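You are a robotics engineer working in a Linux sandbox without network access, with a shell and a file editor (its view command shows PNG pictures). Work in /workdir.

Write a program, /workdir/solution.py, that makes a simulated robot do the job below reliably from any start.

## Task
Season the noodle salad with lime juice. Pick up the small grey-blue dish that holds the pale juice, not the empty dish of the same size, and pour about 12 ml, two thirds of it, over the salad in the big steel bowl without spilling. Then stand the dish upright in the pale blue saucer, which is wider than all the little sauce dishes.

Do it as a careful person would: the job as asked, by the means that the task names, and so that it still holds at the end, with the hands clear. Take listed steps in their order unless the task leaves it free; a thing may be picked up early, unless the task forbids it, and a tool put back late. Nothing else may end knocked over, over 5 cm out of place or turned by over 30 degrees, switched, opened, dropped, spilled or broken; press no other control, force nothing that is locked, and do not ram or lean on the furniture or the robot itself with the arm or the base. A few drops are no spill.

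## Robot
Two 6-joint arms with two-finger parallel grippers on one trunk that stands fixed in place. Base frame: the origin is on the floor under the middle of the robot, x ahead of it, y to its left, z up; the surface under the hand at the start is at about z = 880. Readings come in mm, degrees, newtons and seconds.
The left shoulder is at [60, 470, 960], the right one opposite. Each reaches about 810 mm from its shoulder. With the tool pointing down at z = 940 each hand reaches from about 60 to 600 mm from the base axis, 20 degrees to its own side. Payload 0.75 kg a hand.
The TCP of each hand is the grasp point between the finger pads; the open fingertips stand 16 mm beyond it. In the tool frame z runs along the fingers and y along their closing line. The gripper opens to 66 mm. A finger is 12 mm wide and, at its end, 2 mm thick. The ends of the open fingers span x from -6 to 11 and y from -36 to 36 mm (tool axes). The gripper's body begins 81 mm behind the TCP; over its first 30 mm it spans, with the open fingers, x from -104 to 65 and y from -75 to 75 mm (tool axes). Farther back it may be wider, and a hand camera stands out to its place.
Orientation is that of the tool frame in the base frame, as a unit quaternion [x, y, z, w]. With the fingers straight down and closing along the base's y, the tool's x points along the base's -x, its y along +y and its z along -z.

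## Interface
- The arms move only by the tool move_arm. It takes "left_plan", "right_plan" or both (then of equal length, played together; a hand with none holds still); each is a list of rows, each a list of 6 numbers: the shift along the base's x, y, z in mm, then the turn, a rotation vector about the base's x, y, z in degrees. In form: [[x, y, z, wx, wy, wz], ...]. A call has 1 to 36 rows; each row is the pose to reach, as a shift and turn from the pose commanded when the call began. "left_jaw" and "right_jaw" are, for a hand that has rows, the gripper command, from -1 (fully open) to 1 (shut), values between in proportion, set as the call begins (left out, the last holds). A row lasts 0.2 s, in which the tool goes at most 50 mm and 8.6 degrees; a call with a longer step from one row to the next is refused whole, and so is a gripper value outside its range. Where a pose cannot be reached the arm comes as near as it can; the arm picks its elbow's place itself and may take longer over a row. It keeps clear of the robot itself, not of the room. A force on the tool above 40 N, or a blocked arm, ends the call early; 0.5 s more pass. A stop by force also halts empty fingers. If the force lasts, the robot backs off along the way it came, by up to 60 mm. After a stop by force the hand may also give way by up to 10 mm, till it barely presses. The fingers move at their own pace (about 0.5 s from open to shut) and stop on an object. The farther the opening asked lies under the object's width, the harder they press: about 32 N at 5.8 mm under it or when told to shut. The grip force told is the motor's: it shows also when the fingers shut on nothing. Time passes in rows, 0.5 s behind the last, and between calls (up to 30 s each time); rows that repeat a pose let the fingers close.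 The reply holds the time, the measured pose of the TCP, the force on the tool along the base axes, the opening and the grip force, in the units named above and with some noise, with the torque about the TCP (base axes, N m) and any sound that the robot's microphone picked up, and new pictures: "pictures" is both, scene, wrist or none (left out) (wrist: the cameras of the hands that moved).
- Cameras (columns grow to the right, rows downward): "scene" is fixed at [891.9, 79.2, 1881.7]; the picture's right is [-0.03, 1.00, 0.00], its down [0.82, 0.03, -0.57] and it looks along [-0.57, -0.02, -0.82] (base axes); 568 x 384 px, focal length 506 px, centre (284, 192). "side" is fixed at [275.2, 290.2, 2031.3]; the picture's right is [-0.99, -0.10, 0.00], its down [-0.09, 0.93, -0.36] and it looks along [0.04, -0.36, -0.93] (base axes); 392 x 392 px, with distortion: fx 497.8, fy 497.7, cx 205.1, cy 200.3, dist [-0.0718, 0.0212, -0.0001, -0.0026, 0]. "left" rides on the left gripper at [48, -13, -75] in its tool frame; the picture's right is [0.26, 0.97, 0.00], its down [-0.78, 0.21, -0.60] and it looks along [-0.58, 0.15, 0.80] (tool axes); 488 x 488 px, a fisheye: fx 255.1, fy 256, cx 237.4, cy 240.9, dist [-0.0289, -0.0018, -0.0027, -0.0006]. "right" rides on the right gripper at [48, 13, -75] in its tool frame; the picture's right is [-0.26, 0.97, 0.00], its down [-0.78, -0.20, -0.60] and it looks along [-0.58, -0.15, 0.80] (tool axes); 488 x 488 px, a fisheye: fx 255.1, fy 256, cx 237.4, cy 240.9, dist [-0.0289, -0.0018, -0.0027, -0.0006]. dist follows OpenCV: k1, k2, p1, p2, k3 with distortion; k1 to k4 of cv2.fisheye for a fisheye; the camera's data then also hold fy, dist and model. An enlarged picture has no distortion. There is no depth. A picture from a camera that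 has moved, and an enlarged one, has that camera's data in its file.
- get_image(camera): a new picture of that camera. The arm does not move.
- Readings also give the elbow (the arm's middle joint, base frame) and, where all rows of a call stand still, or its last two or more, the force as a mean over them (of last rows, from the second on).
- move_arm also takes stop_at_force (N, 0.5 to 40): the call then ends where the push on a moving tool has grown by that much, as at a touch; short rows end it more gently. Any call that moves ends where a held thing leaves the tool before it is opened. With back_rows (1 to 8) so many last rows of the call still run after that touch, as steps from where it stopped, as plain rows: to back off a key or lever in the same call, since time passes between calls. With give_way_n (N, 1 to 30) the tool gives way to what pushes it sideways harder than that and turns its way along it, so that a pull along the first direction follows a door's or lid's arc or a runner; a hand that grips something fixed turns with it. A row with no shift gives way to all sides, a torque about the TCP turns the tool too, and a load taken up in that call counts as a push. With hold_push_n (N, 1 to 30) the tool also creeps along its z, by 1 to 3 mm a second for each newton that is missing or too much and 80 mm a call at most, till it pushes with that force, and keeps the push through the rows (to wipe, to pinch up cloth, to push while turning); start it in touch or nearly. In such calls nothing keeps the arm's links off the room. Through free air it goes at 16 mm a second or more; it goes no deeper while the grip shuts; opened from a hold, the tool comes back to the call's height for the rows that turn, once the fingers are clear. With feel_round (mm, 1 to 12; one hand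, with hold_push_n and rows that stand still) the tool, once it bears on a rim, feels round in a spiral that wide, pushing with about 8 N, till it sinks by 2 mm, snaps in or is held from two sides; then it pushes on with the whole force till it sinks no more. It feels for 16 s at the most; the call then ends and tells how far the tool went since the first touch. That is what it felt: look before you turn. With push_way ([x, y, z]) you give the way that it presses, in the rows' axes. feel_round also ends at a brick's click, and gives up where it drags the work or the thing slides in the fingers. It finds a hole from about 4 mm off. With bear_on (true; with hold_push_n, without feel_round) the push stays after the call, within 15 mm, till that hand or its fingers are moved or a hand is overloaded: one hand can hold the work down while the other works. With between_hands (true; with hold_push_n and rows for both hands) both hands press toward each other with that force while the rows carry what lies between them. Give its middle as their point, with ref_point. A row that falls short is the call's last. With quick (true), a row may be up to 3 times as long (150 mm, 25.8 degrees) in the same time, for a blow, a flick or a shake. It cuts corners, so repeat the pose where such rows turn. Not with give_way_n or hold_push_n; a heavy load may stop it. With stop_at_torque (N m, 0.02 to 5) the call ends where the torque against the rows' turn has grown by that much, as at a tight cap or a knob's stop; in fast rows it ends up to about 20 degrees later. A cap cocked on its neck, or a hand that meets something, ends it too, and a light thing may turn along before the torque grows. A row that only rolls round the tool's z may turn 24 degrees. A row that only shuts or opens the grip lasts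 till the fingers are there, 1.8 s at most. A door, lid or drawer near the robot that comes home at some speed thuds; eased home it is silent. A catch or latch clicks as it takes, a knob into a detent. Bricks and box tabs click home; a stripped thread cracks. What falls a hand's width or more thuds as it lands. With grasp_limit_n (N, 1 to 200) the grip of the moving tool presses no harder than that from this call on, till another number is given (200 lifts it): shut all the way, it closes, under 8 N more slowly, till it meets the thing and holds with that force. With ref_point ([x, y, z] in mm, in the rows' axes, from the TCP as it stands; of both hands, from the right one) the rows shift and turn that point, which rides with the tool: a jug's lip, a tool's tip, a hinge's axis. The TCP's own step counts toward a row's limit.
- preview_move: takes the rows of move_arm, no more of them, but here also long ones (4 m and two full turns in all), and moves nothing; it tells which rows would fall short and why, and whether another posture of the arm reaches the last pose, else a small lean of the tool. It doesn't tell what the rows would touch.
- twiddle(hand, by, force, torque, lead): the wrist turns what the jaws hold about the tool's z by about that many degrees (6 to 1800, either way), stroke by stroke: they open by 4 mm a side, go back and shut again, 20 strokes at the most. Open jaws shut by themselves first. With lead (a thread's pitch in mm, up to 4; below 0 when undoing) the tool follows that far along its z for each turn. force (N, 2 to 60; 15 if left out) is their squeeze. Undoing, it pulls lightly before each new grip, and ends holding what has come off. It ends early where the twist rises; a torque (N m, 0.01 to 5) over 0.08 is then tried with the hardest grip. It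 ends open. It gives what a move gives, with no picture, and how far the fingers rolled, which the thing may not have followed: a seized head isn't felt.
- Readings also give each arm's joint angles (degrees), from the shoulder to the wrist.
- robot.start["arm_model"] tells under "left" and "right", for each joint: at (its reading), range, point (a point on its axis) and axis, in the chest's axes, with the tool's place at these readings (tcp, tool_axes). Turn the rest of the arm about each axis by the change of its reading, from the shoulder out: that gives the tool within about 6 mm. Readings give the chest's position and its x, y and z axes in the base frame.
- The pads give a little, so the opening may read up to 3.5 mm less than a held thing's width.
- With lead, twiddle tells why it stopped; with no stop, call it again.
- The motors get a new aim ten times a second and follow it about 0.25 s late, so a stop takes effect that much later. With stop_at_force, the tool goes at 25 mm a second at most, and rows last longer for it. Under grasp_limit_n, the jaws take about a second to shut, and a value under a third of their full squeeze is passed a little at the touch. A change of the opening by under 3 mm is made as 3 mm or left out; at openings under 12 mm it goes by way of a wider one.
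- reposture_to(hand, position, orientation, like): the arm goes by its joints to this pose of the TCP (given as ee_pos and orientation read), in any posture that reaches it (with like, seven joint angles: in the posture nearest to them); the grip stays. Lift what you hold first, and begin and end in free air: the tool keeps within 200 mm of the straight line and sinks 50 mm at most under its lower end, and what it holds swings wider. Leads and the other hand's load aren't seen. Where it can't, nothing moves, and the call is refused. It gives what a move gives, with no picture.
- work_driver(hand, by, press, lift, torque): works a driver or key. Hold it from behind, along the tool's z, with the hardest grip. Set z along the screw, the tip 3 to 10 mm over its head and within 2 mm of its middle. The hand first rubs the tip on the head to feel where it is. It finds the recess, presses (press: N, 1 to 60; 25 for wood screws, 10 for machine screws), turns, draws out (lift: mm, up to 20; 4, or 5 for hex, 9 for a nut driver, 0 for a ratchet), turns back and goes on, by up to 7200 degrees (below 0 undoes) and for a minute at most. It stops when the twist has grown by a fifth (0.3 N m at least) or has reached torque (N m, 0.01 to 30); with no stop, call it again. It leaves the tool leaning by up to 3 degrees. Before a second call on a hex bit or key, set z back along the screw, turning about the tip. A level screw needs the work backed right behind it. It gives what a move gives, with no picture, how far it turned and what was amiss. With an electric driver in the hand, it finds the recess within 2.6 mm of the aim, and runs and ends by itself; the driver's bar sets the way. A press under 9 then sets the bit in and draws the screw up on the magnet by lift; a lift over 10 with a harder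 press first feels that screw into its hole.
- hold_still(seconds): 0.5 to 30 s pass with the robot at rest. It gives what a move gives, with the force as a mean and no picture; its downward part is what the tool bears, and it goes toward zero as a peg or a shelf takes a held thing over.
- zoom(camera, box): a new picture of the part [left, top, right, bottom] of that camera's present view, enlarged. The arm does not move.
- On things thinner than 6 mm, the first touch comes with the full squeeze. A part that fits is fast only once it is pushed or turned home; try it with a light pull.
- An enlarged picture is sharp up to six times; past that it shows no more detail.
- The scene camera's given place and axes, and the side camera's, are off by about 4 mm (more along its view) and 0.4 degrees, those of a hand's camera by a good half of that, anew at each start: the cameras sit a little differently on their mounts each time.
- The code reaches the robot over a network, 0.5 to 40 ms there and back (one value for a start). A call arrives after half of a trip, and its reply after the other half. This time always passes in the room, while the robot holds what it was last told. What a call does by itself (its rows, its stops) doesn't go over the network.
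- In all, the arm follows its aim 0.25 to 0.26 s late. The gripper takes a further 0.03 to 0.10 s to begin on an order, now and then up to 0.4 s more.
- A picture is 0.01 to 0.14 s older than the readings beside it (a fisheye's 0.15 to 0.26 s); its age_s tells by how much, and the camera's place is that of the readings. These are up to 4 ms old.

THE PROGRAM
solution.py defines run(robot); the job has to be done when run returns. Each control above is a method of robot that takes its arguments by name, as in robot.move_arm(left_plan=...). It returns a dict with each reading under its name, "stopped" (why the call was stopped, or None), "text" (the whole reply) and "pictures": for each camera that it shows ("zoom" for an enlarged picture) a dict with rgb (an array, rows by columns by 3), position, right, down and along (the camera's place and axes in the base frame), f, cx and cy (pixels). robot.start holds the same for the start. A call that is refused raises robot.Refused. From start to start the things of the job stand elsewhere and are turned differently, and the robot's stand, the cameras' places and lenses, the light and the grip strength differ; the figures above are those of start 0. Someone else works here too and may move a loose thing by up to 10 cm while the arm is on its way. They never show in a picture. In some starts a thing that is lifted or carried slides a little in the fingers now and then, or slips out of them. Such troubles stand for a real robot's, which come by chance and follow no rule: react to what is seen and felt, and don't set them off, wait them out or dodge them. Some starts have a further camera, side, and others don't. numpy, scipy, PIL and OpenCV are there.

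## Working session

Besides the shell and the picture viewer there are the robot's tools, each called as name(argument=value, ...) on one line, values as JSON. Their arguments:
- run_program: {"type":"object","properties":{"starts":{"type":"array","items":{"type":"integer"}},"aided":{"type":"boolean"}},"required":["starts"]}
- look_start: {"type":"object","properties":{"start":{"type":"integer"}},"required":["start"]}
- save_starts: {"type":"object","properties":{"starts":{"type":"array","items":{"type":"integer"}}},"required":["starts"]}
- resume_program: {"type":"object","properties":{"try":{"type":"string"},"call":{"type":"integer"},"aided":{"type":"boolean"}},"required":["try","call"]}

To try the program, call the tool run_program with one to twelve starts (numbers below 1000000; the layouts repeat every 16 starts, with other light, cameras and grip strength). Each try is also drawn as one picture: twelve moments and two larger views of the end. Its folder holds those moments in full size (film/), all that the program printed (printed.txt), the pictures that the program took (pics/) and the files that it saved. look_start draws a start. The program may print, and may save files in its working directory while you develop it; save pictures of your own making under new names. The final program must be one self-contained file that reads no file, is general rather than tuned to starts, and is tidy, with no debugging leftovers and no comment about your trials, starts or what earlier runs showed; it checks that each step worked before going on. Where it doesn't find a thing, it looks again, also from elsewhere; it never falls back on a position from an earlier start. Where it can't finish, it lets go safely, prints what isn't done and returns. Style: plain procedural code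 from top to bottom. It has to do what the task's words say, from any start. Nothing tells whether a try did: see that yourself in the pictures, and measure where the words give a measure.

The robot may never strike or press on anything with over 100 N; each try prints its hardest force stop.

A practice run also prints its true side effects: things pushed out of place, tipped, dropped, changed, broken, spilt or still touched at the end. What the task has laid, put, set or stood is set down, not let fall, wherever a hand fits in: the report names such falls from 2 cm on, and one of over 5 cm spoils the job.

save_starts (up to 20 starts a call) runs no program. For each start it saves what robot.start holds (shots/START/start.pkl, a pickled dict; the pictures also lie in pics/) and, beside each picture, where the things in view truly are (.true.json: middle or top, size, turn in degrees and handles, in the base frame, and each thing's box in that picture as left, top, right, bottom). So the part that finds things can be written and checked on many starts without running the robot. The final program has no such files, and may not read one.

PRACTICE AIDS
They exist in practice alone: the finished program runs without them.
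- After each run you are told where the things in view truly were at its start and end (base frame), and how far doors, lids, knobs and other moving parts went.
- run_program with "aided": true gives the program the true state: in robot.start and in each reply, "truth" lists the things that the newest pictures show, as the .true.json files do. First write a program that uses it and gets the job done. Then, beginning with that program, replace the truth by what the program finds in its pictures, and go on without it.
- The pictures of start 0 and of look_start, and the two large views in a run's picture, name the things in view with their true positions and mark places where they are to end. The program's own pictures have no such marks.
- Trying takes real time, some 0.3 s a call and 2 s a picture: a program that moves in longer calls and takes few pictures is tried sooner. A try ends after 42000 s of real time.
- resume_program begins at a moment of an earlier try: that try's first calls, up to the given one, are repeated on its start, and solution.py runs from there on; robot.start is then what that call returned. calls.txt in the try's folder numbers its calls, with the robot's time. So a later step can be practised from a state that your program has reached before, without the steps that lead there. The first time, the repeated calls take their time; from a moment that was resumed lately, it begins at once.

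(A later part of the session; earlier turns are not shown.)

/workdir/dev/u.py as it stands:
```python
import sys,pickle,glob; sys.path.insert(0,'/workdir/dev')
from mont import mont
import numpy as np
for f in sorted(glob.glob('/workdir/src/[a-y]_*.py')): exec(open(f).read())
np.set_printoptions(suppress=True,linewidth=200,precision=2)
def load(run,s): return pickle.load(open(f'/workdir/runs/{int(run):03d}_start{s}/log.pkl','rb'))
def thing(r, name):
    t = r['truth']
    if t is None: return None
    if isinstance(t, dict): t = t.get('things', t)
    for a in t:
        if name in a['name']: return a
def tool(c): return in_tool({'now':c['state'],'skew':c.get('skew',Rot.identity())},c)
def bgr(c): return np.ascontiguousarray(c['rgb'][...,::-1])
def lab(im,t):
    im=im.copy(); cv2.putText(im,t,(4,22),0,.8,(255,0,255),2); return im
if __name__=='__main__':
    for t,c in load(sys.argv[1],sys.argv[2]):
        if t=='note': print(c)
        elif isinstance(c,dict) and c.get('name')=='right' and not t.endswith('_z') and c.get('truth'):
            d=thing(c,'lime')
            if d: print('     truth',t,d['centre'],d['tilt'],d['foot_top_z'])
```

run_program(starts=[115,116,133,134,119,120,137,154,155,157,126,162], aided=true)

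```text
start 115: the program ran to its end; ended at 174 s after 169 calls; force stops 0; side effects: none; picture: runs/028_start115/film.png
truly, at the start (base frame, mm): grey-blue dish of lime juice middle [419.0, -222.0, 893.0], turned 57.0 degrees; big steel salad bowl middle [360.0, 20.0, 929.0], turned -90.0 degrees; saucer top [555.0, -269.0, 884.0], turned -90.0 degrees; slice of tomato middle [307.0, -58.0, 926.0], turned -90.0 degrees; strip of chilli middle [285.0, -26.0, 918.0], turned -78.0 degrees; slice of tomato middle [313.0, -32.0, 914.0], turned -92.0 degrees; strip of chilli middle [369.0, -59.0, 909.0], turned -73.0 degrees; pinch of chopped herbs middle [328.0, -43.0, 903.0], turned -90.0 degrees; slice of tomato middle [335.0, -21.0, 917.0], turned -91.0 degrees; pinch of chopped herbs middle [366.0, -46.0, 903.0], turned -90.0 degrees; pinch of chopped herbs middle [304.0, -24.0, 903.0], turned -90.0 degrees; pinch of chopped herbs middle [345.0, -20.0, 903.0], turned -91.0 degrees; strip of chilli middle [370.0, -14.0, 913.0], turned -83.0 degrees; strip of chilli middle [391.0, -6.0, 922.0], turned -90.0 degrees; slice of tomato middle [285.0, 24.0, 921.0], turned -80.0 degrees; pinch of chopped herbs middle [402.0, -38.0, 903.0], turned -90.0 degrees
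truly, at the end (base frame, mm): grey-blue dish of lime juice middle [552.0, -270.0, 898.0], turned -14.0 degrees; big steel salad bowl middle [360.0, 20.0, 929.0], turned -90.0 degrees; saucer top [551.0, -271.0, 884.0], turned -90.0 degrees; slice of tomato middle [312.0, -55.0, 920.0], turned -81.0 degrees; slice of tomato middle [330.0, -27.0, 918.0], turned -106.0 degrees; slice of tomato middle [315.0, -28.0, 911.0], turned -97.0 degrees; strip of chilli middle [369.0, -55.0, 911.0], turned -57.0 degrees; slice of tomato middle [330.0, 9.0, 919.0], turned -83.0 degrees; pinch of chopped herbs middle [330.0, -42.0, 902.0], turned -89.0 degrees; crumb of minced pork middle [373.0, -60.0, 911.0], turned -80.0 degrees; pinch of chopped herbs middle [349.0, -19.0, 907.0], turned -101.0 degrees; strip of chilli middle [289.0, -20.0, 911.0], turned -69.0 degrees; pinch of chopped herbs middle [306.0, -24.0, 902.0], turned -89.0 degrees; strip of chilli middle [370.0, -20.0, 909.0], turned 113.0 degrees; pinch of chopped herbs middle [367.0, -46.0, 903.0], turned -90.0 degrees; slice of tomato middle [365.0, 14.0, 920.0], turned -73.0 degrees
variant two
Poured about 67% of the juice over the salad.
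The dish stands in the saucer.

start 116: the program ran to its end; ended at 132 s after 123 calls; force stops 0; side effects: none; picture: runs/028_start116/film.png
truly, at the start (base frame, mm): grey-blue dish of lime juice middle [351.0, -346.0, 893.0], turned 131.0 degrees; big steel salad bowl middle [360.0, 20.0, 929.0], turned -90.0 degrees; saucer top [555.0, -269.0, 884.0], turned -90.0 degrees; pale blue saucer middle [555.0, -269.0, 891.0], turned -90.0 degrees; slice of tomato middle [307.0, -58.0, 926.0], turned -90.0 degrees; slice of tomato middle [313.0, -32.0, 914.0], turned -92.0 degrees; pinch of chopped herbs middle [328.0, -43.0, 903.0], turned -90.0 degrees; pinch of chopped herbs middle [366.0, -46.0, 903.0], turned -90.0 degrees
truly, at the end (base frame, mm): grey-blue dish of lime juice middle [556.0, -268.0, 898.0], turned 74.0 degrees; big steel salad bowl middle [360.0, 20.0, 929.0], turned -90.0 degrees; saucer top [555.0, -269.0, 884.0], turned -90.0 degrees; slice of tomato middle [318.0, -51.0, 916.0], turned -83.0 degrees; slice of tomato middle [356.0, -40.0, 911.0], turned -108.0 degrees; slice of tomato middle [312.0, -19.0, 911.0], turned -98.0 degrees; pinch of chopped herbs middle [329.0, -44.0, 903.0], turned -90.0 degrees; strip of chilli middle [374.0, -59.0, 910.0], turned -68.0 degrees; pinch of chopped herbs middle [367.0, -46.0, 903.0], turned -90.0 degrees; strip of chilli middle [290.0, -21.0, 910.0], turned -37.0 degrees; pinch of chopped herbs middle [344.0, -21.0, 903.0], turned -92.0 degrees; pinch of chopped herbs middle [303.0, -24.0, 903.0], turned -92.0 degrees; slice of tomato middle [351.0, 11.0, 914.0], turned -76.0 degrees; slice of tomato middle [324.0, 11.0, 910.0], turned -94.0 degrees; strip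 of chilli middle [377.0, -1.0, 909.0], turned -66.0 degrees; crumb of minced pork middle [283.0, 1.0, 910.0], turned -124.0 degrees
variant two
Poured about 61% of the juice over the salad.
The dish stands in the saucer.

start 133: the program ran to its end; ended at 131 s after 122 calls; force stops 0; side effects: none; picture: runs/028_start133/film.png
truly, at the start (base frame, mm): grey-blue dish of lime juice middle [335.0, -281.0, 893.0], turned -12.0 degrees; big steel salad bowl middle [360.0, 20.0, 929.0], turned -90.0 degrees; saucer top [555.0, -269.0, 884.0], turned -90.0 degrees; slice of tomato middle [307.0, -58.0, 926.0], turned -90.0 degrees; crumb of minced pork middle [372.0, -62.0, 914.0], turned -87.0 degrees; crumb of minced pork middle [361.0, -57.0, 911.0], turned -86.0 degrees; strip of chilli middle [369.0, -59.0, 909.0], turned -73.0 degrees; crumb of minced pork middle [352.0, -54.0, 910.0], turned -90.0 degrees; slice of tomato middle [313.0, -32.0, 914.0], turned -92.0 degrees; pinch of chopped herbs middle [328.0, -43.0, 903.0], turned -90.0 degrees; strip of chilli middle [285.0, -26.0, 918.0], turned -78.0 degrees; crumb of minced pork middle [382.0, -43.0, 911.0], turned -90.0 degrees; pinch of chopped herbs middle [366.0, -46.0, 903.0], turned -90.0 degrees; slice of tomato middle [335.0, -21.0, 917.0], turned -91.0 degrees; pale blue saucer middle [555.0, -269.0, 891.0], turned -90.0 degrees; pinch of chopped herbs middle [304.0, -24.0, 903.0], turned -90.0 degrees
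truly, at the end (base frame, mm): grey-blue dish of lime juice middle [555.0, -269.0, 898.0], turned -86.0 degrees; big steel salad bowl middle [360.0, 20.0, 929.0], turned -90.0 degrees; saucer top [555.0, -269.0, 884.0], turned -90.0 degrees; slice of tomato middle [334.0, -50.0, 911.0], turned -60.0 degrees; slice of tomato middle [336.0, -26.0, 917.0], turned -155.0 degrees; crumb of minced pork middle [347.0, -43.0, 910.0], turned -48.0 degrees; strip of chilli middle [376.0, -60.0, 917.0], turned 57.0 degrees; crumb of minced pork middle [356.0, -47.0, 910.0], turned -86.0 degrees; crumb of minced pork middle [375.0, -61.0, 912.0], turned 113.0 degrees; slice of tomato middle [307.0, -18.0, 911.0], turned -100.0 degrees; pinch of chopped herbs middle [327.0, -44.0, 903.0], turned -92.0 degrees; strip of chilli middle [288.0, -23.0, 913.0], turned -36.0 degrees; strip of chilli middle [371.0, -35.0, 910.0], turned -91.0 degrees; pinch of chopped herbs middle [367.0, -49.0, 904.0], turned -93.0 degrees; pinch of chopped herbs middle [346.0, -23.0, 903.0], turned -89.0 degrees; slice of tomato middle [368.0, -3.0, 914.0], turned -152.0 degrees
truly, parts that move: top drawer slides from 0 (shut) to 475 (open) mm: 0 at the start, 0 to 0 on the way, 0 at the end
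variant two
Poured about 61% of the juice over the salad.
The dish stands in the saucer.

start 134: the program ran to its end; ended at 127 s after 123 calls; force stops 0; side effects: none; picture: runs/028_start134/film.png
truly, at the start (base frame, mm): grey-blue dish of lime juice middle [321.0, -335.0, 893.0], turned -172.0 degrees; big steel salad bowl middle [360.0, 20.0, 929.0], turned -90.0 degrees; saucer top [555.0, -269.0, 884.0], turned -90.0 degrees; slice of tomato middle [307.0, -58.0, 926.0], turned -90.0 degrees; crumb of minced pork middle [372.0, -62.0, 914.0], turned -87.0 degrees; crumb of minced pork middle [361.0, -57.0, 911.0], turned -86.0 degrees; strip of chilli middle [369.0, -59.0, 909.0], turned -73.0 degrees; crumb of minced pork middle [352.0, -54.0, 910.0], turned -90.0 degrees; slice of tomato middle [313.0, -32.0, 914.0], turned -92.0 degrees; strip of chilli middle [285.0, -26.0, 918.0], turned -78.0 degrees; pinch of chopped herbs middle [328.0, -43.0, 903.0], turned -90.0 degrees; crumb of minced pork middle [382.0, -43.0, 911.0], turned -90.0 degrees; pinch of chopped herbs middle [366.0, -46.0, 903.0], turned -90.0 degrees; slice of tomato middle [335.0, -21.0, 917.0], turned -91.0 degrees; pinch of chopped herbs middle [304.0, -24.0, 903.0], turned -90.0 degrees; pinch of chopped herbs middle [402.0, -38.0, 903.0], turned -90.0 degrees
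truly, at the end (base frame, mm): grey-blue dish of lime juice middle [552.0, -272.0, 898.0], turned 133.0 degrees; big steel salad bowl middle [360.0, 20.0, 929.0], turned -90.0 degrees; saucer top [552.0, -272.0, 884.0], turned -90.0 degrees; slice of tomato middle [311.0, -55.0, 920.0], turned -78.0 degrees; strip of chilli middle [351.0, -45.0, 913.0], turned -28.0 degrees; slice of tomato middle [324.0, -22.0, 918.0], turned -104.0 degrees; strip of chilli middle [352.0, -60.0, 912.0], turned -75.0 degrees; crumb of minced pork middle [344.0, -54.0, 910.0], turned -54.0 degrees; crumb of minced pork middle [358.0, -54.0, 910.0], turned -120.0 degrees; slice of tomato middle [315.0, -27.0, 912.0], turned -95.0 degrees; crumb of minced pork middle [367.0, -58.0, 910.0], turned 67.0 degrees; pinch of chopped herbs middle [354.0, -27.0, 911.0], turned -95.0 degrees; pinch of chopped herbs middle [329.0, -44.0, 903.0], turned -89.0 degrees; strip of chilli middle [290.0, -27.0, 913.0], turned -62.0 degrees; pinch of chopped herbs middle [367.0, -47.0, 903.0], turned -90.0 degrees; pinch of chopped herbs middle [303.0, -26.0, 903.0], turned -89.0 degrees
variant two
Poured about 67% of the juice over the salad.
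The dish stands in the saucer.

start 119: the program ran to its end; ended at 133 s after 128 calls; force stops 0; side effects: none; picture: runs/028_start119/film.png
truly, at the start (base frame, mm): grey-blue dish of lime juice middle [300.0, -156.0, 893.0], turned 78.0 degrees; big steel salad bowl middle [360.0, 70.0, 929.0], turned -90.0 degrees; saucer top [555.0, -219.0, 884.0], turned -90.0 degrees; slice of tomato middle [307.0, -8.0, 926.0], turned -90.0 degrees; crumb of minced pork middle [372.0, -12.0, 914.0], turned -87.0 degrees; crumb of minced pork middle [361.0, -7.0, 911.0], turned -86.0 degrees; crumb of minced pork middle [352.0, -4.0, 910.0], turned -90.0 degrees; strip of chilli middle [369.0, -9.0, 909.0], turned -73.0 degrees; slice of tomato middle [313.0, 18.0, 914.0], turned -92.0 degrees; strip of chilli middle [285.0, 24.0, 918.0], turned -78.0 degrees; pinch of chopped herbs middle [328.0, 7.0, 903.0], turned -90.0 degrees; pinch of chopped herbs middle [366.0, 4.0, 903.0], turned -90.0 degrees; crumb of minced pork middle [382.0, 7.0, 911.0], turned -90.0 degrees; slice of tomato middle [335.0, 29.0, 917.0], turned -91.0 degrees; pinch of chopped herbs middle [304.0, 26.0, 903.0], turned -90.0 degrees; pinch of chopped herbs middle [345.0, 30.0, 903.0], turned -91.0 degrees
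truly, at the end (base frame, mm): grey-blue dish of lime juice middle [555.0, -220.0, 898.0], turned 34.0 degrees; big steel salad bowl middle [360.0, 70.0, 929.0], turned -90.0 degrees; saucer top [554.0, -220.0, 884.0], turned -90.0 degrees; slice of tomato middle [316.0, -5.0, 918.0], turned -74.0 degrees; slice of tomato middle [334.0, 23.0, 920.0], turned -95.0 degrees; crumb of minced pork middle [355.0, 0.0, 910.0], turned -101.0 degrees; slice of tomato middle [316.0, 23.0, 911.0], turned -93.0 degrees; crumb of minced pork middle [364.0, 0.0, 910.0], turned -110.0 degrees; strip of chilli middle [368.0, -2.0, 910.0], turned -67.0 degrees; pinch of chopped herbs middle [350.0, 32.0, 912.0], turned -96.0 degrees; crumb of minced pork middle [373.0, -9.0, 911.0], turned -80.0 degrees; pinch of chopped herbs middle [331.0, 8.0, 903.0], turned -89.0 degrees; strip of chilli middle [290.0, 25.0, 912.0], turned -63.0 degrees; crumb of minced pork middle [386.0, 8.0, 911.0], turned -82.0 degrees; pinch of chopped herbs middle [368.0, 4.0, 903.0], turned -89.0 degrees; strip of chilli middle [373.0, 31.0, 909.0], turned -64.0 degrees
truly, parts that move: top drawer slides from 0 (shut) to 475 (open) mm: 0 at the start, 0 to 0 on the way, 0 at the end
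variant two
Poured about 59% of the juice over the salad.
The dish stands in the saucer.

start 120: the program ran to its end; ended at 131 s after 124 calls; force stops 0; side effects: none; picture: runs/028_start120/film.png
truly, at the start (base frame, mm): grey-blue dish of lime juice middle [394.0, -148.0, 893.0], turned 19.0 degrees; big steel salad bowl middle [360.0, 70.0, 929.0], turned -90.0 degrees; saucer top [555.0, -219.0, 884.0], turned -90.0 degrees; slice of tomato middle [307.0, -8.0, 926.0], turned -90.0 degrees; crumb of minced pork middle [372.0, -12.0, 914.0], turned -87.0 degrees; strip of chilli middle [369.0, -9.0, 909.0], turned -73.0 degrees; slice of tomato middle [313.0, 18.0, 914.0], turned -92.0 degrees; strip of chilli middle [285.0, 24.0, 918.0], turned -78.0 degrees; pinch of chopped herbs middle [328.0, 7.0, 903.0], turned -90.0 degrees; pinch of chopped herbs middle [366.0, 4.0, 903.0], turned -90.0 degrees; slice of tomato middle [335.0, 29.0, 917.0], turned -91.0 degrees; pinch of chopped herbs middle [304.0, 26.0, 903.0], turned -90.0 degrees; crumb of minced pork middle [289.0, 47.0, 910.0], turned -89.0 degrees; pinch of chopped herbs middle [345.0, 30.0, 903.0], turned -91.0 degrees; strip of chilli middle [370.0, 36.0, 913.0], turned -83.0 degrees; pinch of chopped herbs middle [402.0, 12.0, 903.0], turned -90.0 degrees
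truly, at the end (base frame, mm): grey-blue dish of lime juice middle [556.0, -220.0, 898.0], turned -50.0 degrees; big steel salad bowl middle [360.0, 70.0, 929.0], turned -90.0 degrees; saucer top [555.0, -220.0, 884.0], turned -90.0 degrees; slice of tomato middle [310.0, -9.0, 925.0], turned -84.0 degrees; slice of tomato middle [333.0, 30.0, 918.0], turned -91.0 degrees; slice of tomato middle [314.0, 18.0, 914.0], turned -95.0 degrees; crumb of minced pork middle [341.0, -3.0, 911.0], turned 146.0 degrees; strip of chilli middle [364.0, -3.0, 909.0], turned -64.0 degrees; crumb of minced pork middle [371.0, -10.0, 911.0], turned -94.0 degrees; pinch of chopped herbs middle [328.0, 6.0, 903.0], turned -90.0 degrees; strip of chilli middle [289.0, 25.0, 914.0], turned -65.0 degrees; pinch of chopped herbs middle [347.0, 28.0, 908.0], turned -94.0 degrees; strip of chilli middle [380.0, 10.0, 911.0], turned -159.0 degrees; pinch of chopped herbs middle [368.0, 3.0, 903.0], turned -91.0 degrees; pinch of chopped herbs middle [304.0, 25.0, 903.0], turned -89.0 degrees; crumb of minced pork middle [388.0, 8.0, 911.0], turned 58.0 degrees
variant two
Poured about 58% of the juice over the salad.
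The dish stands in the saucer.

start 137: the program ran to its end; ended at 130 s after 123 calls; force stops 0; side effects: none; picture: runs/028_start137/film.png
truly, at the start (base frame, mm): grey-blue dish of lime juice middle [422.0, -161.0, 893.0], turned 101.0 degrees; big steel salad bowl middle [360.0, 120.0, 929.0], turned -90.0 degrees; saucer top [555.0, -169.0, 884.0], turned -90.0 degrees; slice of tomato middle [307.0, 42.0, 926.0], turned -90.0 degrees; strip of chilli middle [285.0, 74.0, 918.0], turned -78.0 degrees; crumb of minced pork middle [372.0, 38.0, 914.0], turned -87.0 degrees; crumb of minced pork middle [361.0, 43.0, 911.0], turned -86.0 degrees; slice of tomato middle [313.0, 68.0, 914.0], turned -92.0 degrees; crumb of minced pork middle [352.0, 46.0, 910.0], turned -90.0 degrees; strip of chilli middle [369.0, 41.0, 909.0], turned -73.0 degrees; pinch of chopped herbs middle [328.0, 57.0, 903.0], turned -90.0 degrees; slice of tomato middle [335.0, 79.0, 917.0], turned -91.0 degrees; pinch of chopped herbs middle [366.0, 54.0, 903.0], turned -90.0 degrees; pinch of chopped herbs middle [304.0, 76.0, 903.0], turned -90.0 degrees; pinch of chopped herbs middle [345.0, 80.0, 903.0], turned -91.0 degrees; strip of chilli middle [370.0, 86.0, 913.0], turned -83.0 degrees
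truly, at the end (base frame, mm): grey-blue dish of lime juice middle [555.0, -167.0, 898.0], turned 35.0 degrees; big steel salad bowl middle [360.0, 120.0, 929.0], turned -90.0 degrees; saucer top [554.0, -170.0, 884.0], turned -90.0 degrees; slice of tomato middle [313.0, 44.0, 920.0], turned -78.0 degrees; crumb of minced pork middle [341.0, 48.0, 911.0], turned 17.0 degrees; slice of tomato middle [317.0, 71.0, 911.0], turned -93.0 degrees; slice of tomato middle [343.0, 83.0, 916.0], turned -110.0 degrees; pinch of chopped herbs middle [370.0, 59.0, 912.0], turned 155.0 degrees; crumb of minced pork middle [352.0, 42.0, 906.0], turned 29.0 degrees; pinch of chopped herbs middle [329.0, 56.0, 903.0], turned -89.0 degrees; strip of chilli middle [363.0, 43.0, 905.0], turned -73.0 degrees; strip of chilli middle [291.0, 74.0, 912.0], turned -60.0 degrees; strip of chilli middle [354.0, 104.0, 918.0], turned 83.0 degrees; crumb of minced pork middle [292.0, 82.0, 910.0], turned 179.0 degrees; crumb of minced pork middle [353.0, 51.0, 899.0], turned 83.0 degrees; pinch of chopped herbs middle [350.0, 77.0, 903.0], turned -98.0 degrees
variant two
Poured about 56% of the juice over the salad.
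The dish stands in the saucer.

start 154: the program ran to its end; ended at 118 s after 113 calls; force stops 0; side effects: none; picture: runs/028_start154/film.png
truly, at the start (base frame, mm): grey-blue dish of lime juice middle [286.0, -82.0, 893.0], turned 154.0 degrees; big steel salad bowl middle [360.0, 120.0, 929.0], turned -90.0 degrees; saucer top [555.0, -169.0, 884.0], turned -90.0 degrees; slice of tomato middle [285.0, 124.0, 921.0], turned -80.0 degrees; slice of tomato middle [307.0, 42.0, 926.0], turned -90.0 degrees; strip of chilli middle [285.0, 74.0, 918.0], turned -78.0 degrees; slice of tomato middle [294.0, 125.0, 916.0], turned -90.0 degrees; slice of tomato middle [329.0, 148.0, 919.0], turned -89.0 degrees; slice of tomato middle [335.0, 79.0, 917.0], turned -91.0 degrees; slice of tomato middle [313.0, 68.0, 914.0], turned -92.0 degrees; pinch of chopped herbs middle [283.0, 110.0, 917.0], turned -88.0 degrees; slice of tomato middle [315.0, 119.0, 910.0], turned -90.0 degrees; slice of tomato middle [361.0, 136.0, 918.0], turned -89.0 degrees; pinch of chopped herbs middle [293.0, 156.0, 915.0], turned -91.0 degrees; slice of tomato middle [326.0, 157.0, 911.0], turned -89.0 degrees; pinch of chopped herbs middle [304.0, 76.0, 903.0], turned -90.0 degrees
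truly, at the end (base frame, mm): grey-blue dish of lime juice middle [555.0, -171.0, 898.0], turned 126.0 degrees; big steel salad bowl middle [360.0, 120.0, 929.0], turned -90.0 degrees; saucer top [554.0, -170.0, 884.0], turned -89.0 degrees; slice of tomato middle [321.0, 52.0, 914.0], turned -78.0 degrees; crumb of minced pork middle [346.0, 40.0, 911.0], turned 169.0 degrees; slice of tomato middle [356.0, 69.0, 912.0], turned -79.0 degrees; crumb of minced pork middle [361.0, 47.0, 911.0], turned 43.0 degrees; slice of tomato middle [310.0, 83.0, 913.0], turned -82.0 degrees; pinch of chopped herbs middle [326.0, 56.0, 903.0], turned -91.0 degrees; strip of chilli middle [376.0, 42.0, 911.0], turned 78.0 degrees; crumb of minced pork middle [379.0, 38.0, 912.0], turned -111.0 degrees; strip of chilli middle [293.0, 82.0, 909.0], turned -32.0 degrees; pinch of chopped herbs middle [369.0, 52.0, 903.0], turned -91.0 degrees; pinch of chopped herbs middle [304.0, 77.0, 903.0], turned -90.0 degrees; slice of tomato middle [334.0, 112.0, 915.0], turned -135.0 degrees; pinch of chopped herbs middle [347.0, 82.0, 903.0], turned -90.0 degrees
variant two
Poured about 58% of the juice over the salad.
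The dish stands in the saucer.

start 155: the program ran to its end; ended at 136 s after 127 calls; force stops 0; side effects: none; picture: runs/028_start155/film.png
truly, at the start (base frame, mm): grey-blue dish of lime juice middle [482.0, -290.0, 893.0], turned 88.0 degrees; big steel salad bowl middle [410.0, 20.0, 929.0], turned -90.0 degrees; saucer top [605.0, -269.0, 884.0], turned -90.0 degrees; slice of tomato middle [357.0, -58.0, 926.0], turned -90.0 degrees; crumb of minced pork middle [422.0, -62.0, 914.0], turned -87.0 degrees; strip of chilli middle [419.0, -59.0, 909.0], turned -73.0 degrees; strip of chilli middle [335.0, -26.0, 918.0], turned -78.0 degrees; slice of tomato middle [363.0, -32.0, 914.0], turned -92.0 degrees; pinch of chopped herbs middle [378.0, -43.0, 903.0], turned -90.0 degrees; slice of tomato middle [385.0, -21.0, 917.0], turned -91.0 degrees; pinch of chopped herbs middle [416.0, -46.0, 903.0], turned -90.0 degrees; pinch of chopped herbs middle [354.0, -24.0, 903.0], turned -90.0 degrees; pinch of chopped herbs middle [395.0, -20.0, 903.0], turned -91.0 degrees; strip of chilli middle [420.0, -14.0, 913.0], turned -83.0 degrees; pinch of chopped herbs middle [452.0, -38.0, 903.0], turned -90.0 degrees; strip of chilli middle [441.0, -6.0, 922.0], turned -90.0 degrees
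truly, at the end (base frame, mm): grey-blue dish of lime juice middle [604.0, -272.0, 898.0], turned 4.0 degrees; big steel salad bowl middle [410.0, 20.0, 929.0], turned -90.0 degrees; saucer top [601.0, -272.0, 884.0], turned -91.0 degrees; slice of tomato middle [369.0, -56.0, 917.0], turned -79.0 degrees; slice of tomato middle [410.0, -35.0, 915.0], turned -112.0 degrees; crumb of minced pork middle [408.0, -54.0, 910.0], turned -94.0 degrees; crumb of minced pork middle [420.0, -60.0, 910.0], turned -90.0 degrees; slice of tomato middle [364.0, -25.0, 911.0], turned -92.0 degrees; strip of chilli middle [420.0, -56.0, 911.0], turned 99.0 degrees; pinch of chopped herbs middle [380.0, -45.0, 903.0], turned -88.0 degrees; crumb of minced pork middle [429.0, -45.0, 911.0], turned -80.0 degrees; strip of chilli middle [340.0, -25.0, 912.0], turned -61.0 degrees; pinch of chopped herbs middle [418.0, -46.0, 903.0], turned -88.0 degrees; pinch of chopped herbs middle [355.0, -25.0, 903.0], turned -88.0 degrees; pinch of chopped herbs middle [393.0, -17.0, 903.0], turned -99.0 degrees; pinch of chopped herbs middle [380.0, 1.0, 911.0], turned -93.0 degrees
variant two
Poured about 58% of the juice over the salad.
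The dish stands in the saucer.

start 157: the program ran to its end; ended at 132 s after 123 calls; force stops 0; side effects: none; picture: runs/028_start157/film.png
truly, at the start (base frame, mm): grey-blue dish of lime juice middle [432.0, -116.0, 893.0], turned 44.0 degrees; big steel salad bowl middle [360.0, 120.0, 929.0], turned -90.0 degrees; saucer top [555.0, -169.0, 884.0], turned -90.0 degrees; slice of tomato middle [307.0, 42.0, 926.0], turned -90.0 degrees; strip of chilli middle [285.0, 74.0, 918.0], turned -78.0 degrees; slice of tomato middle [313.0, 68.0, 914.0], turned -92.0 degrees; strip of chilli middle [369.0, 41.0, 909.0], turned -73.0 degrees; pinch of chopped herbs middle [328.0, 57.0, 903.0], turned -90.0 degrees; slice of tomato middle [335.0, 79.0, 917.0], turned -91.0 degrees; pinch of chopped herbs middle [366.0, 54.0, 903.0], turned -90.0 degrees; pinch of chopped herbs middle [304.0, 76.0, 903.0], turned -90.0 degrees; pinch of chopped herbs middle [345.0, 80.0, 903.0], turned -91.0 degrees; strip of chilli middle [370.0, 86.0, 913.0], turned -83.0 degrees; slice of tomato middle [285.0, 124.0, 921.0], turned -80.0 degrees; pinch of chopped herbs middle [283.0, 110.0, 917.0], turned -88.0 degrees; pinch of chopped herbs middle [402.0, 62.0, 903.0], turned -90.0 degrees
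truly, at the end (base frame, mm): grey-blue dish of lime juice middle [555.0, -169.0, 898.0], turned -40.0 degrees; big steel salad bowl middle [360.0, 120.0, 929.0], turned -90.0 degrees; saucer top [554.0, -170.0, 884.0], turned -90.0 degrees; slice of tomato middle [320.0, 51.0, 914.0], turned -79.0 degrees; slice of tomato middle [359.0, 61.0, 913.0], turned -92.0 degrees; slice of tomato middle [343.0, 91.0, 919.0], turned -167.0 degrees; slice of tomato middle [310.0, 84.0, 912.0], turned -89.0 degrees; crumb of minced pork middle [377.0, 39.0, 911.0], turned -92.0 degrees; pinch of chopped herbs middle [330.0, 58.0, 903.0], turned -91.0 degrees; strip of chilli middle [382.0, 55.0, 913.0], turned -168.0 degrees; strip of chilli middle [381.0, 44.0, 910.0], turned 97.0 degrees; strip of chilli middle [289.0, 76.0, 912.0], turned -61.0 degrees; pinch of chopped herbs middle [370.0, 54.0, 903.0], turned -87.0 degrees; crumb of minced pork middle [389.0, 57.0, 911.0], turned -64.0 degrees; pinch of chopped herbs middle [348.0, 79.0, 903.0], turned -91.0 degrees; pinch of chopped herbs middle [305.0, 77.0, 903.0], turned -90.0 degrees
variant two
Poured about 64% of the juice over the salad.
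The dish stands in the saucer.

start 126: the program ran to its end; ended at 128 s after 123 calls; force stops 0; side effects: none; picture: runs/028_start126/film.png
truly, at the start (base frame, mm): grey-blue dish of lime juice middle [405.0, -246.0, 893.0], turned -94.0 degrees; big steel salad bowl middle [410.0, 70.0, 929.0], turned -90.0 degrees; saucer top [605.0, -219.0, 884.0], turned -90.0 degrees; slice of tomato middle [357.0, -8.0, 926.0], turned -90.0 degrees; crumb of minced pork middle [422.0, -12.0, 914.0], turned -87.0 degrees; strip of chilli middle [419.0, -9.0, 909.0], turned -73.0 degrees; slice of tomato middle [363.0, 18.0, 914.0], turned -92.0 degrees; strip of chilli middle [335.0, 24.0, 918.0], turned -78.0 degrees; pinch of chopped herbs middle [378.0, 7.0, 903.0], turned -90.0 degrees; pinch of chopped herbs middle [416.0, 4.0, 903.0], turned -90.0 degrees; slice of tomato middle [385.0, 29.0, 917.0], turned -91.0 degrees; pale blue saucer middle [605.0, -219.0, 891.0], turned -90.0 degrees; pinch of chopped herbs middle [354.0, 26.0, 903.0], turned -90.0 degrees; pinch of chopped herbs middle [395.0, 30.0, 903.0], turned -91.0 degrees; pinch of chopped herbs middle [452.0, 12.0, 903.0], turned -90.0 degrees; slice of tomato middle [407.0, 142.0, 915.0], turned -88.0 degrees
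truly, at the end (base frame, mm): grey-blue dish of lime juice middle [602.0, -219.0, 898.0], turned -167.0 degrees; big steel salad bowl middle [410.0, 70.0, 929.0], turned -90.0 degrees; saucer top [605.0, -219.0, 884.0], turned -90.0 degrees; slice of tomato middle [361.0, -5.0, 921.0], turned -80.0 degrees; slice of tomato middle [382.0, 28.0, 918.0], turned -93.0 degrees; slice of tomato middle [366.0, 22.0, 911.0], turned -96.0 degrees; pinch of chopped herbs middle [416.0, 7.0, 911.0], turned -102.0 degrees; strip of chilli middle [422.0, -10.0, 911.0], turned -69.0 degrees; pinch of chopped herbs middle [381.0, 7.0, 903.0], turned -91.0 degrees; strip of chilli middle [421.0, 37.0, 917.0], turned 107.0 degrees; pinch of chopped herbs middle [399.0, 32.0, 909.0], turned -96.0 degrees; strip of chilli middle [339.0, 27.0, 912.0], turned -66.0 degrees; crumb of minced pork middle [427.0, -6.0, 904.0], turned -87.0 degrees; pinch of chopped herbs middle [355.0, 26.0, 903.0], turned -88.0 degrees; crumb of minced pork middle [441.0, 14.0, 911.0], turned 7.0 degrees; slice of tomato middle [414.0, 65.0, 921.0], turned -66.0 degrees
variant two
Poured about 62% of the juice over the salad.
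The dish stands in the saucer.

start 162: the program ran to its end; ended at 130 s after 126 calls; force stops 0; side effects: none; picture: runs/028_start162/film.png
truly, at the start (base frame, mm): grey-blue dish of lime juice middle [396.0, -143.0, 893.0], turned -139.0 degrees; big steel salad bowl middle [410.0, 70.0, 929.0], turned -90.0 degrees; saucer top [605.0, -219.0, 884.0], turned -90.0 degrees; slice of tomato middle [357.0, -8.0, 926.0], turned -90.0 degrees; strip of chilli middle [335.0, 24.0, 918.0], turned -78.0 degrees; slice of tomato middle [363.0, 18.0, 914.0], turned -92.0 degrees; strip of chilli middle [419.0, -9.0, 909.0], turned -73.0 degrees; pinch of chopped herbs middle [378.0, 7.0, 903.0], turned -90.0 degrees; slice of tomato middle [385.0, 29.0, 917.0], turned -91.0 degrees; pinch of chopped herbs middle [416.0, 4.0, 903.0], turned -90.0 degrees; pinch of chopped herbs middle [354.0, 26.0, 903.0], turned -90.0 degrees; crumb of minced pork middle [339.0, 47.0, 910.0], turned -89.0 degrees; pinch of chopped herbs middle [395.0, 30.0, 903.0], turned -91.0 degrees; strip of chilli middle [420.0, 36.0, 913.0], turned -83.0 degrees; slice of tomato middle [335.0, 74.0, 921.0], turned -80.0 degrees; pinch of chopped herbs middle [333.0, 60.0, 917.0], turned -88.0 degrees
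truly, at the end (base frame, mm): grey-blue dish of lime juice middle [602.0, -222.0, 898.0], turned 157.0 degrees; big steel salad bowl middle [410.0, 70.0, 929.0], turned -90.0 degrees; saucer top [601.0, -222.0, 884.0], turned -91.0 degrees; slice of tomato middle [367.0, 2.0, 914.0], turned -82.0 degrees; slice of tomato middle [418.0, 6.0, 915.0], turned -178.0 degrees; pinch of chopped herbs middle [396.0, 29.0, 914.0], turned -111.0 degrees; pinch of chopped herbs middle [378.0, 7.0, 903.0], turned -89.0 degrees; slice of tomato middle [360.0, 34.0, 911.0], turned -87.0 degrees; strip of chilli middle [415.0, 25.0, 910.0], turned -149.0 degrees; strip of chilli middle [431.0, 2.0, 910.0], turned -39.0 degrees; pinch of chopped herbs middle [416.0, 4.0, 903.0], turned -90.0 degrees; strip of chilli middle [339.0, 28.0, 911.0], turned -41.0 degrees; pinch of chopped herbs middle [353.0, 26.0, 903.0], turned -91.0 degrees; crumb of minced pork middle [454.0, 0.0, 911.0], turned 85.0 degrees; slice of tomato middle [377.0, 59.0, 910.0], turned -100.0 degrees; pinch of chopped herbs middle [375.0, 47.0, 903.0], turned -91.0 degrees
variant two
Poured about 68% of the juice over the salad.
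The dish stands in the saucer.
```

```bash
cd /workdir && cp dev/final_025.py solution.py && wc solution.py && cd dev && python3 y4.py 28; python3 y6.py 28
```

```text
  989  5835 43102 solution.py
two 115 n42 sum  243 >25:0 >50:0 22t(1,16) 20t(-45,-1) 20c(31,-26) 13c(-4,38) 19:0 25:0 30:0 32:0 33:0 0:45 0:100 12:97 19:96 25:96 29:106 34:106 0:107 67%
two 116 n40 sum  358 >25:2 >50:0 29t(-25,-41) 27c(-13,49) 23c(19,20) 22c(31,-26) 21:0 28:76 31:124 33:124 0:125 61%
two 119 n39 sum  263 >25:1 >50:1 58c(-13,49) 15t(-45,-1) 12t(-53,-78) 12c(31,-26) 19:0 27:0 31:0 33:61 34:71 0:71 59%
two 120 n40 sum  174 >25:1 >50:0 28c(10,-34) 11p(-8,-74) 9c(19,20) 8c(9,-79) 17:0 24:0 30:0 33:0 0:0 58%
two 126 n33 sum  204 >25:0 >50:0 21t(1,16) 17c(31,-26) 13t(-5,45) 13p(12,-82) 19:0 27:0 31:0 33:55 0:86 62%
two 133 n45 sum  606 >25:7 >50:1 58t(-45,-1) 48c(29,45) 46c(19,20) 32t(-53,-78) 20:0 27:0 31:7 33:104 0:112 61%
two 134 n45 sum  364 >25:2 >50:0 36c(10,-34) 32c(31,-26) 18p(22,-63) 18t(1,16) 18:0 25:0 29:0 33:0 0:113 67%
two 137 n29 sum  270 >25:1 >50:0 44h(22,-36) 25c(10,-34) 22p(12,-82) 16p(1,-77) 18:0 26:0 30:77 33:93 0:111 56%
two 154 n26 sum  197 >25:0 >50:0 24t(-25,-41) 21t(-53,-78) 21t(-45,-1) 15t(-47,-52) 20:0 28:3 33:40 33:37 0:133 58%
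two 155 n39 sum  247 >25:1 >50:0 29t(-25,-41) 20t(1,16) 20c(31,-26) 15t(-53,-78) 19:0 26:0 30:84 32:96 0:102 58%
two 157 n31 sum  371 >25:4 >50:1 85c(19,20) 41t(-45,-1) 30t(-25,-41) 25c(31,-26) 18:0 25:0 30:5 33:139 0:142 64%
two 162 n35 sum  328 >25:2 >50:0 40t(-25,-41) 36c(31,-26) 23p(22,-63) 20c(-4,38) 19:0 26:0 30:0 33:93 0:146 68%
115 [23. 21.] [-26. -21.] 24/26:.93 28/30:.66 31/32:.46 32/36:.56 L9.3 25/26:.41 30/30:.34 33/33:.33 L7. end 6.3
116 [31. 24.] [-31. -25.] 28/28:.55 31/32:.48 33/33:.41 L7.7 end 7.0
119 [28. 22.] [-33. -30.] 26/26:.74 30/30:.45 34/32:.57 35/36:.44 L7.8 end 6.9
120 [33. 23.] [-30. -27.] 25/25:.75 29/30:.51 33/33:.47 L8. end 8.0
126 [27. 20.] [-32. -23.] 26/27:.79 32/32:.43 33/34:.38 L8.2 end 7.5
133 [36. 28.] [-31. -23.] 27/27:.68 31/30:.43 34/33:.42 L7.7 end 6.9
134 [29. 18.] [-23. -27.] 26/24:.70 30/30:.51 33/33:.32 L7.1 end 6.7
137 [28. 19.] [-30. -28.] 25/26:.79 30/31:.50 33/34:.45 L9.1 end 7.9
154 [23. 19.] [-28. -25.] 28/30:.64 31/31:.47 33/34:.43 L8.8 end 8.0
155 [28. 18.] [-29. -21.] 25/26:.88 29/29:.75 32/32:.46 L8.1 end 7.8
157 [33. 22.] [-30. -29.] 26/26:.70 30/30:.45 33/34:.38 L7.7 end 7.1
162 [31. 20.] [-33. -27.] 27/26:.73 31/30:.44 34/34:.32 L7. end 6.5
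```

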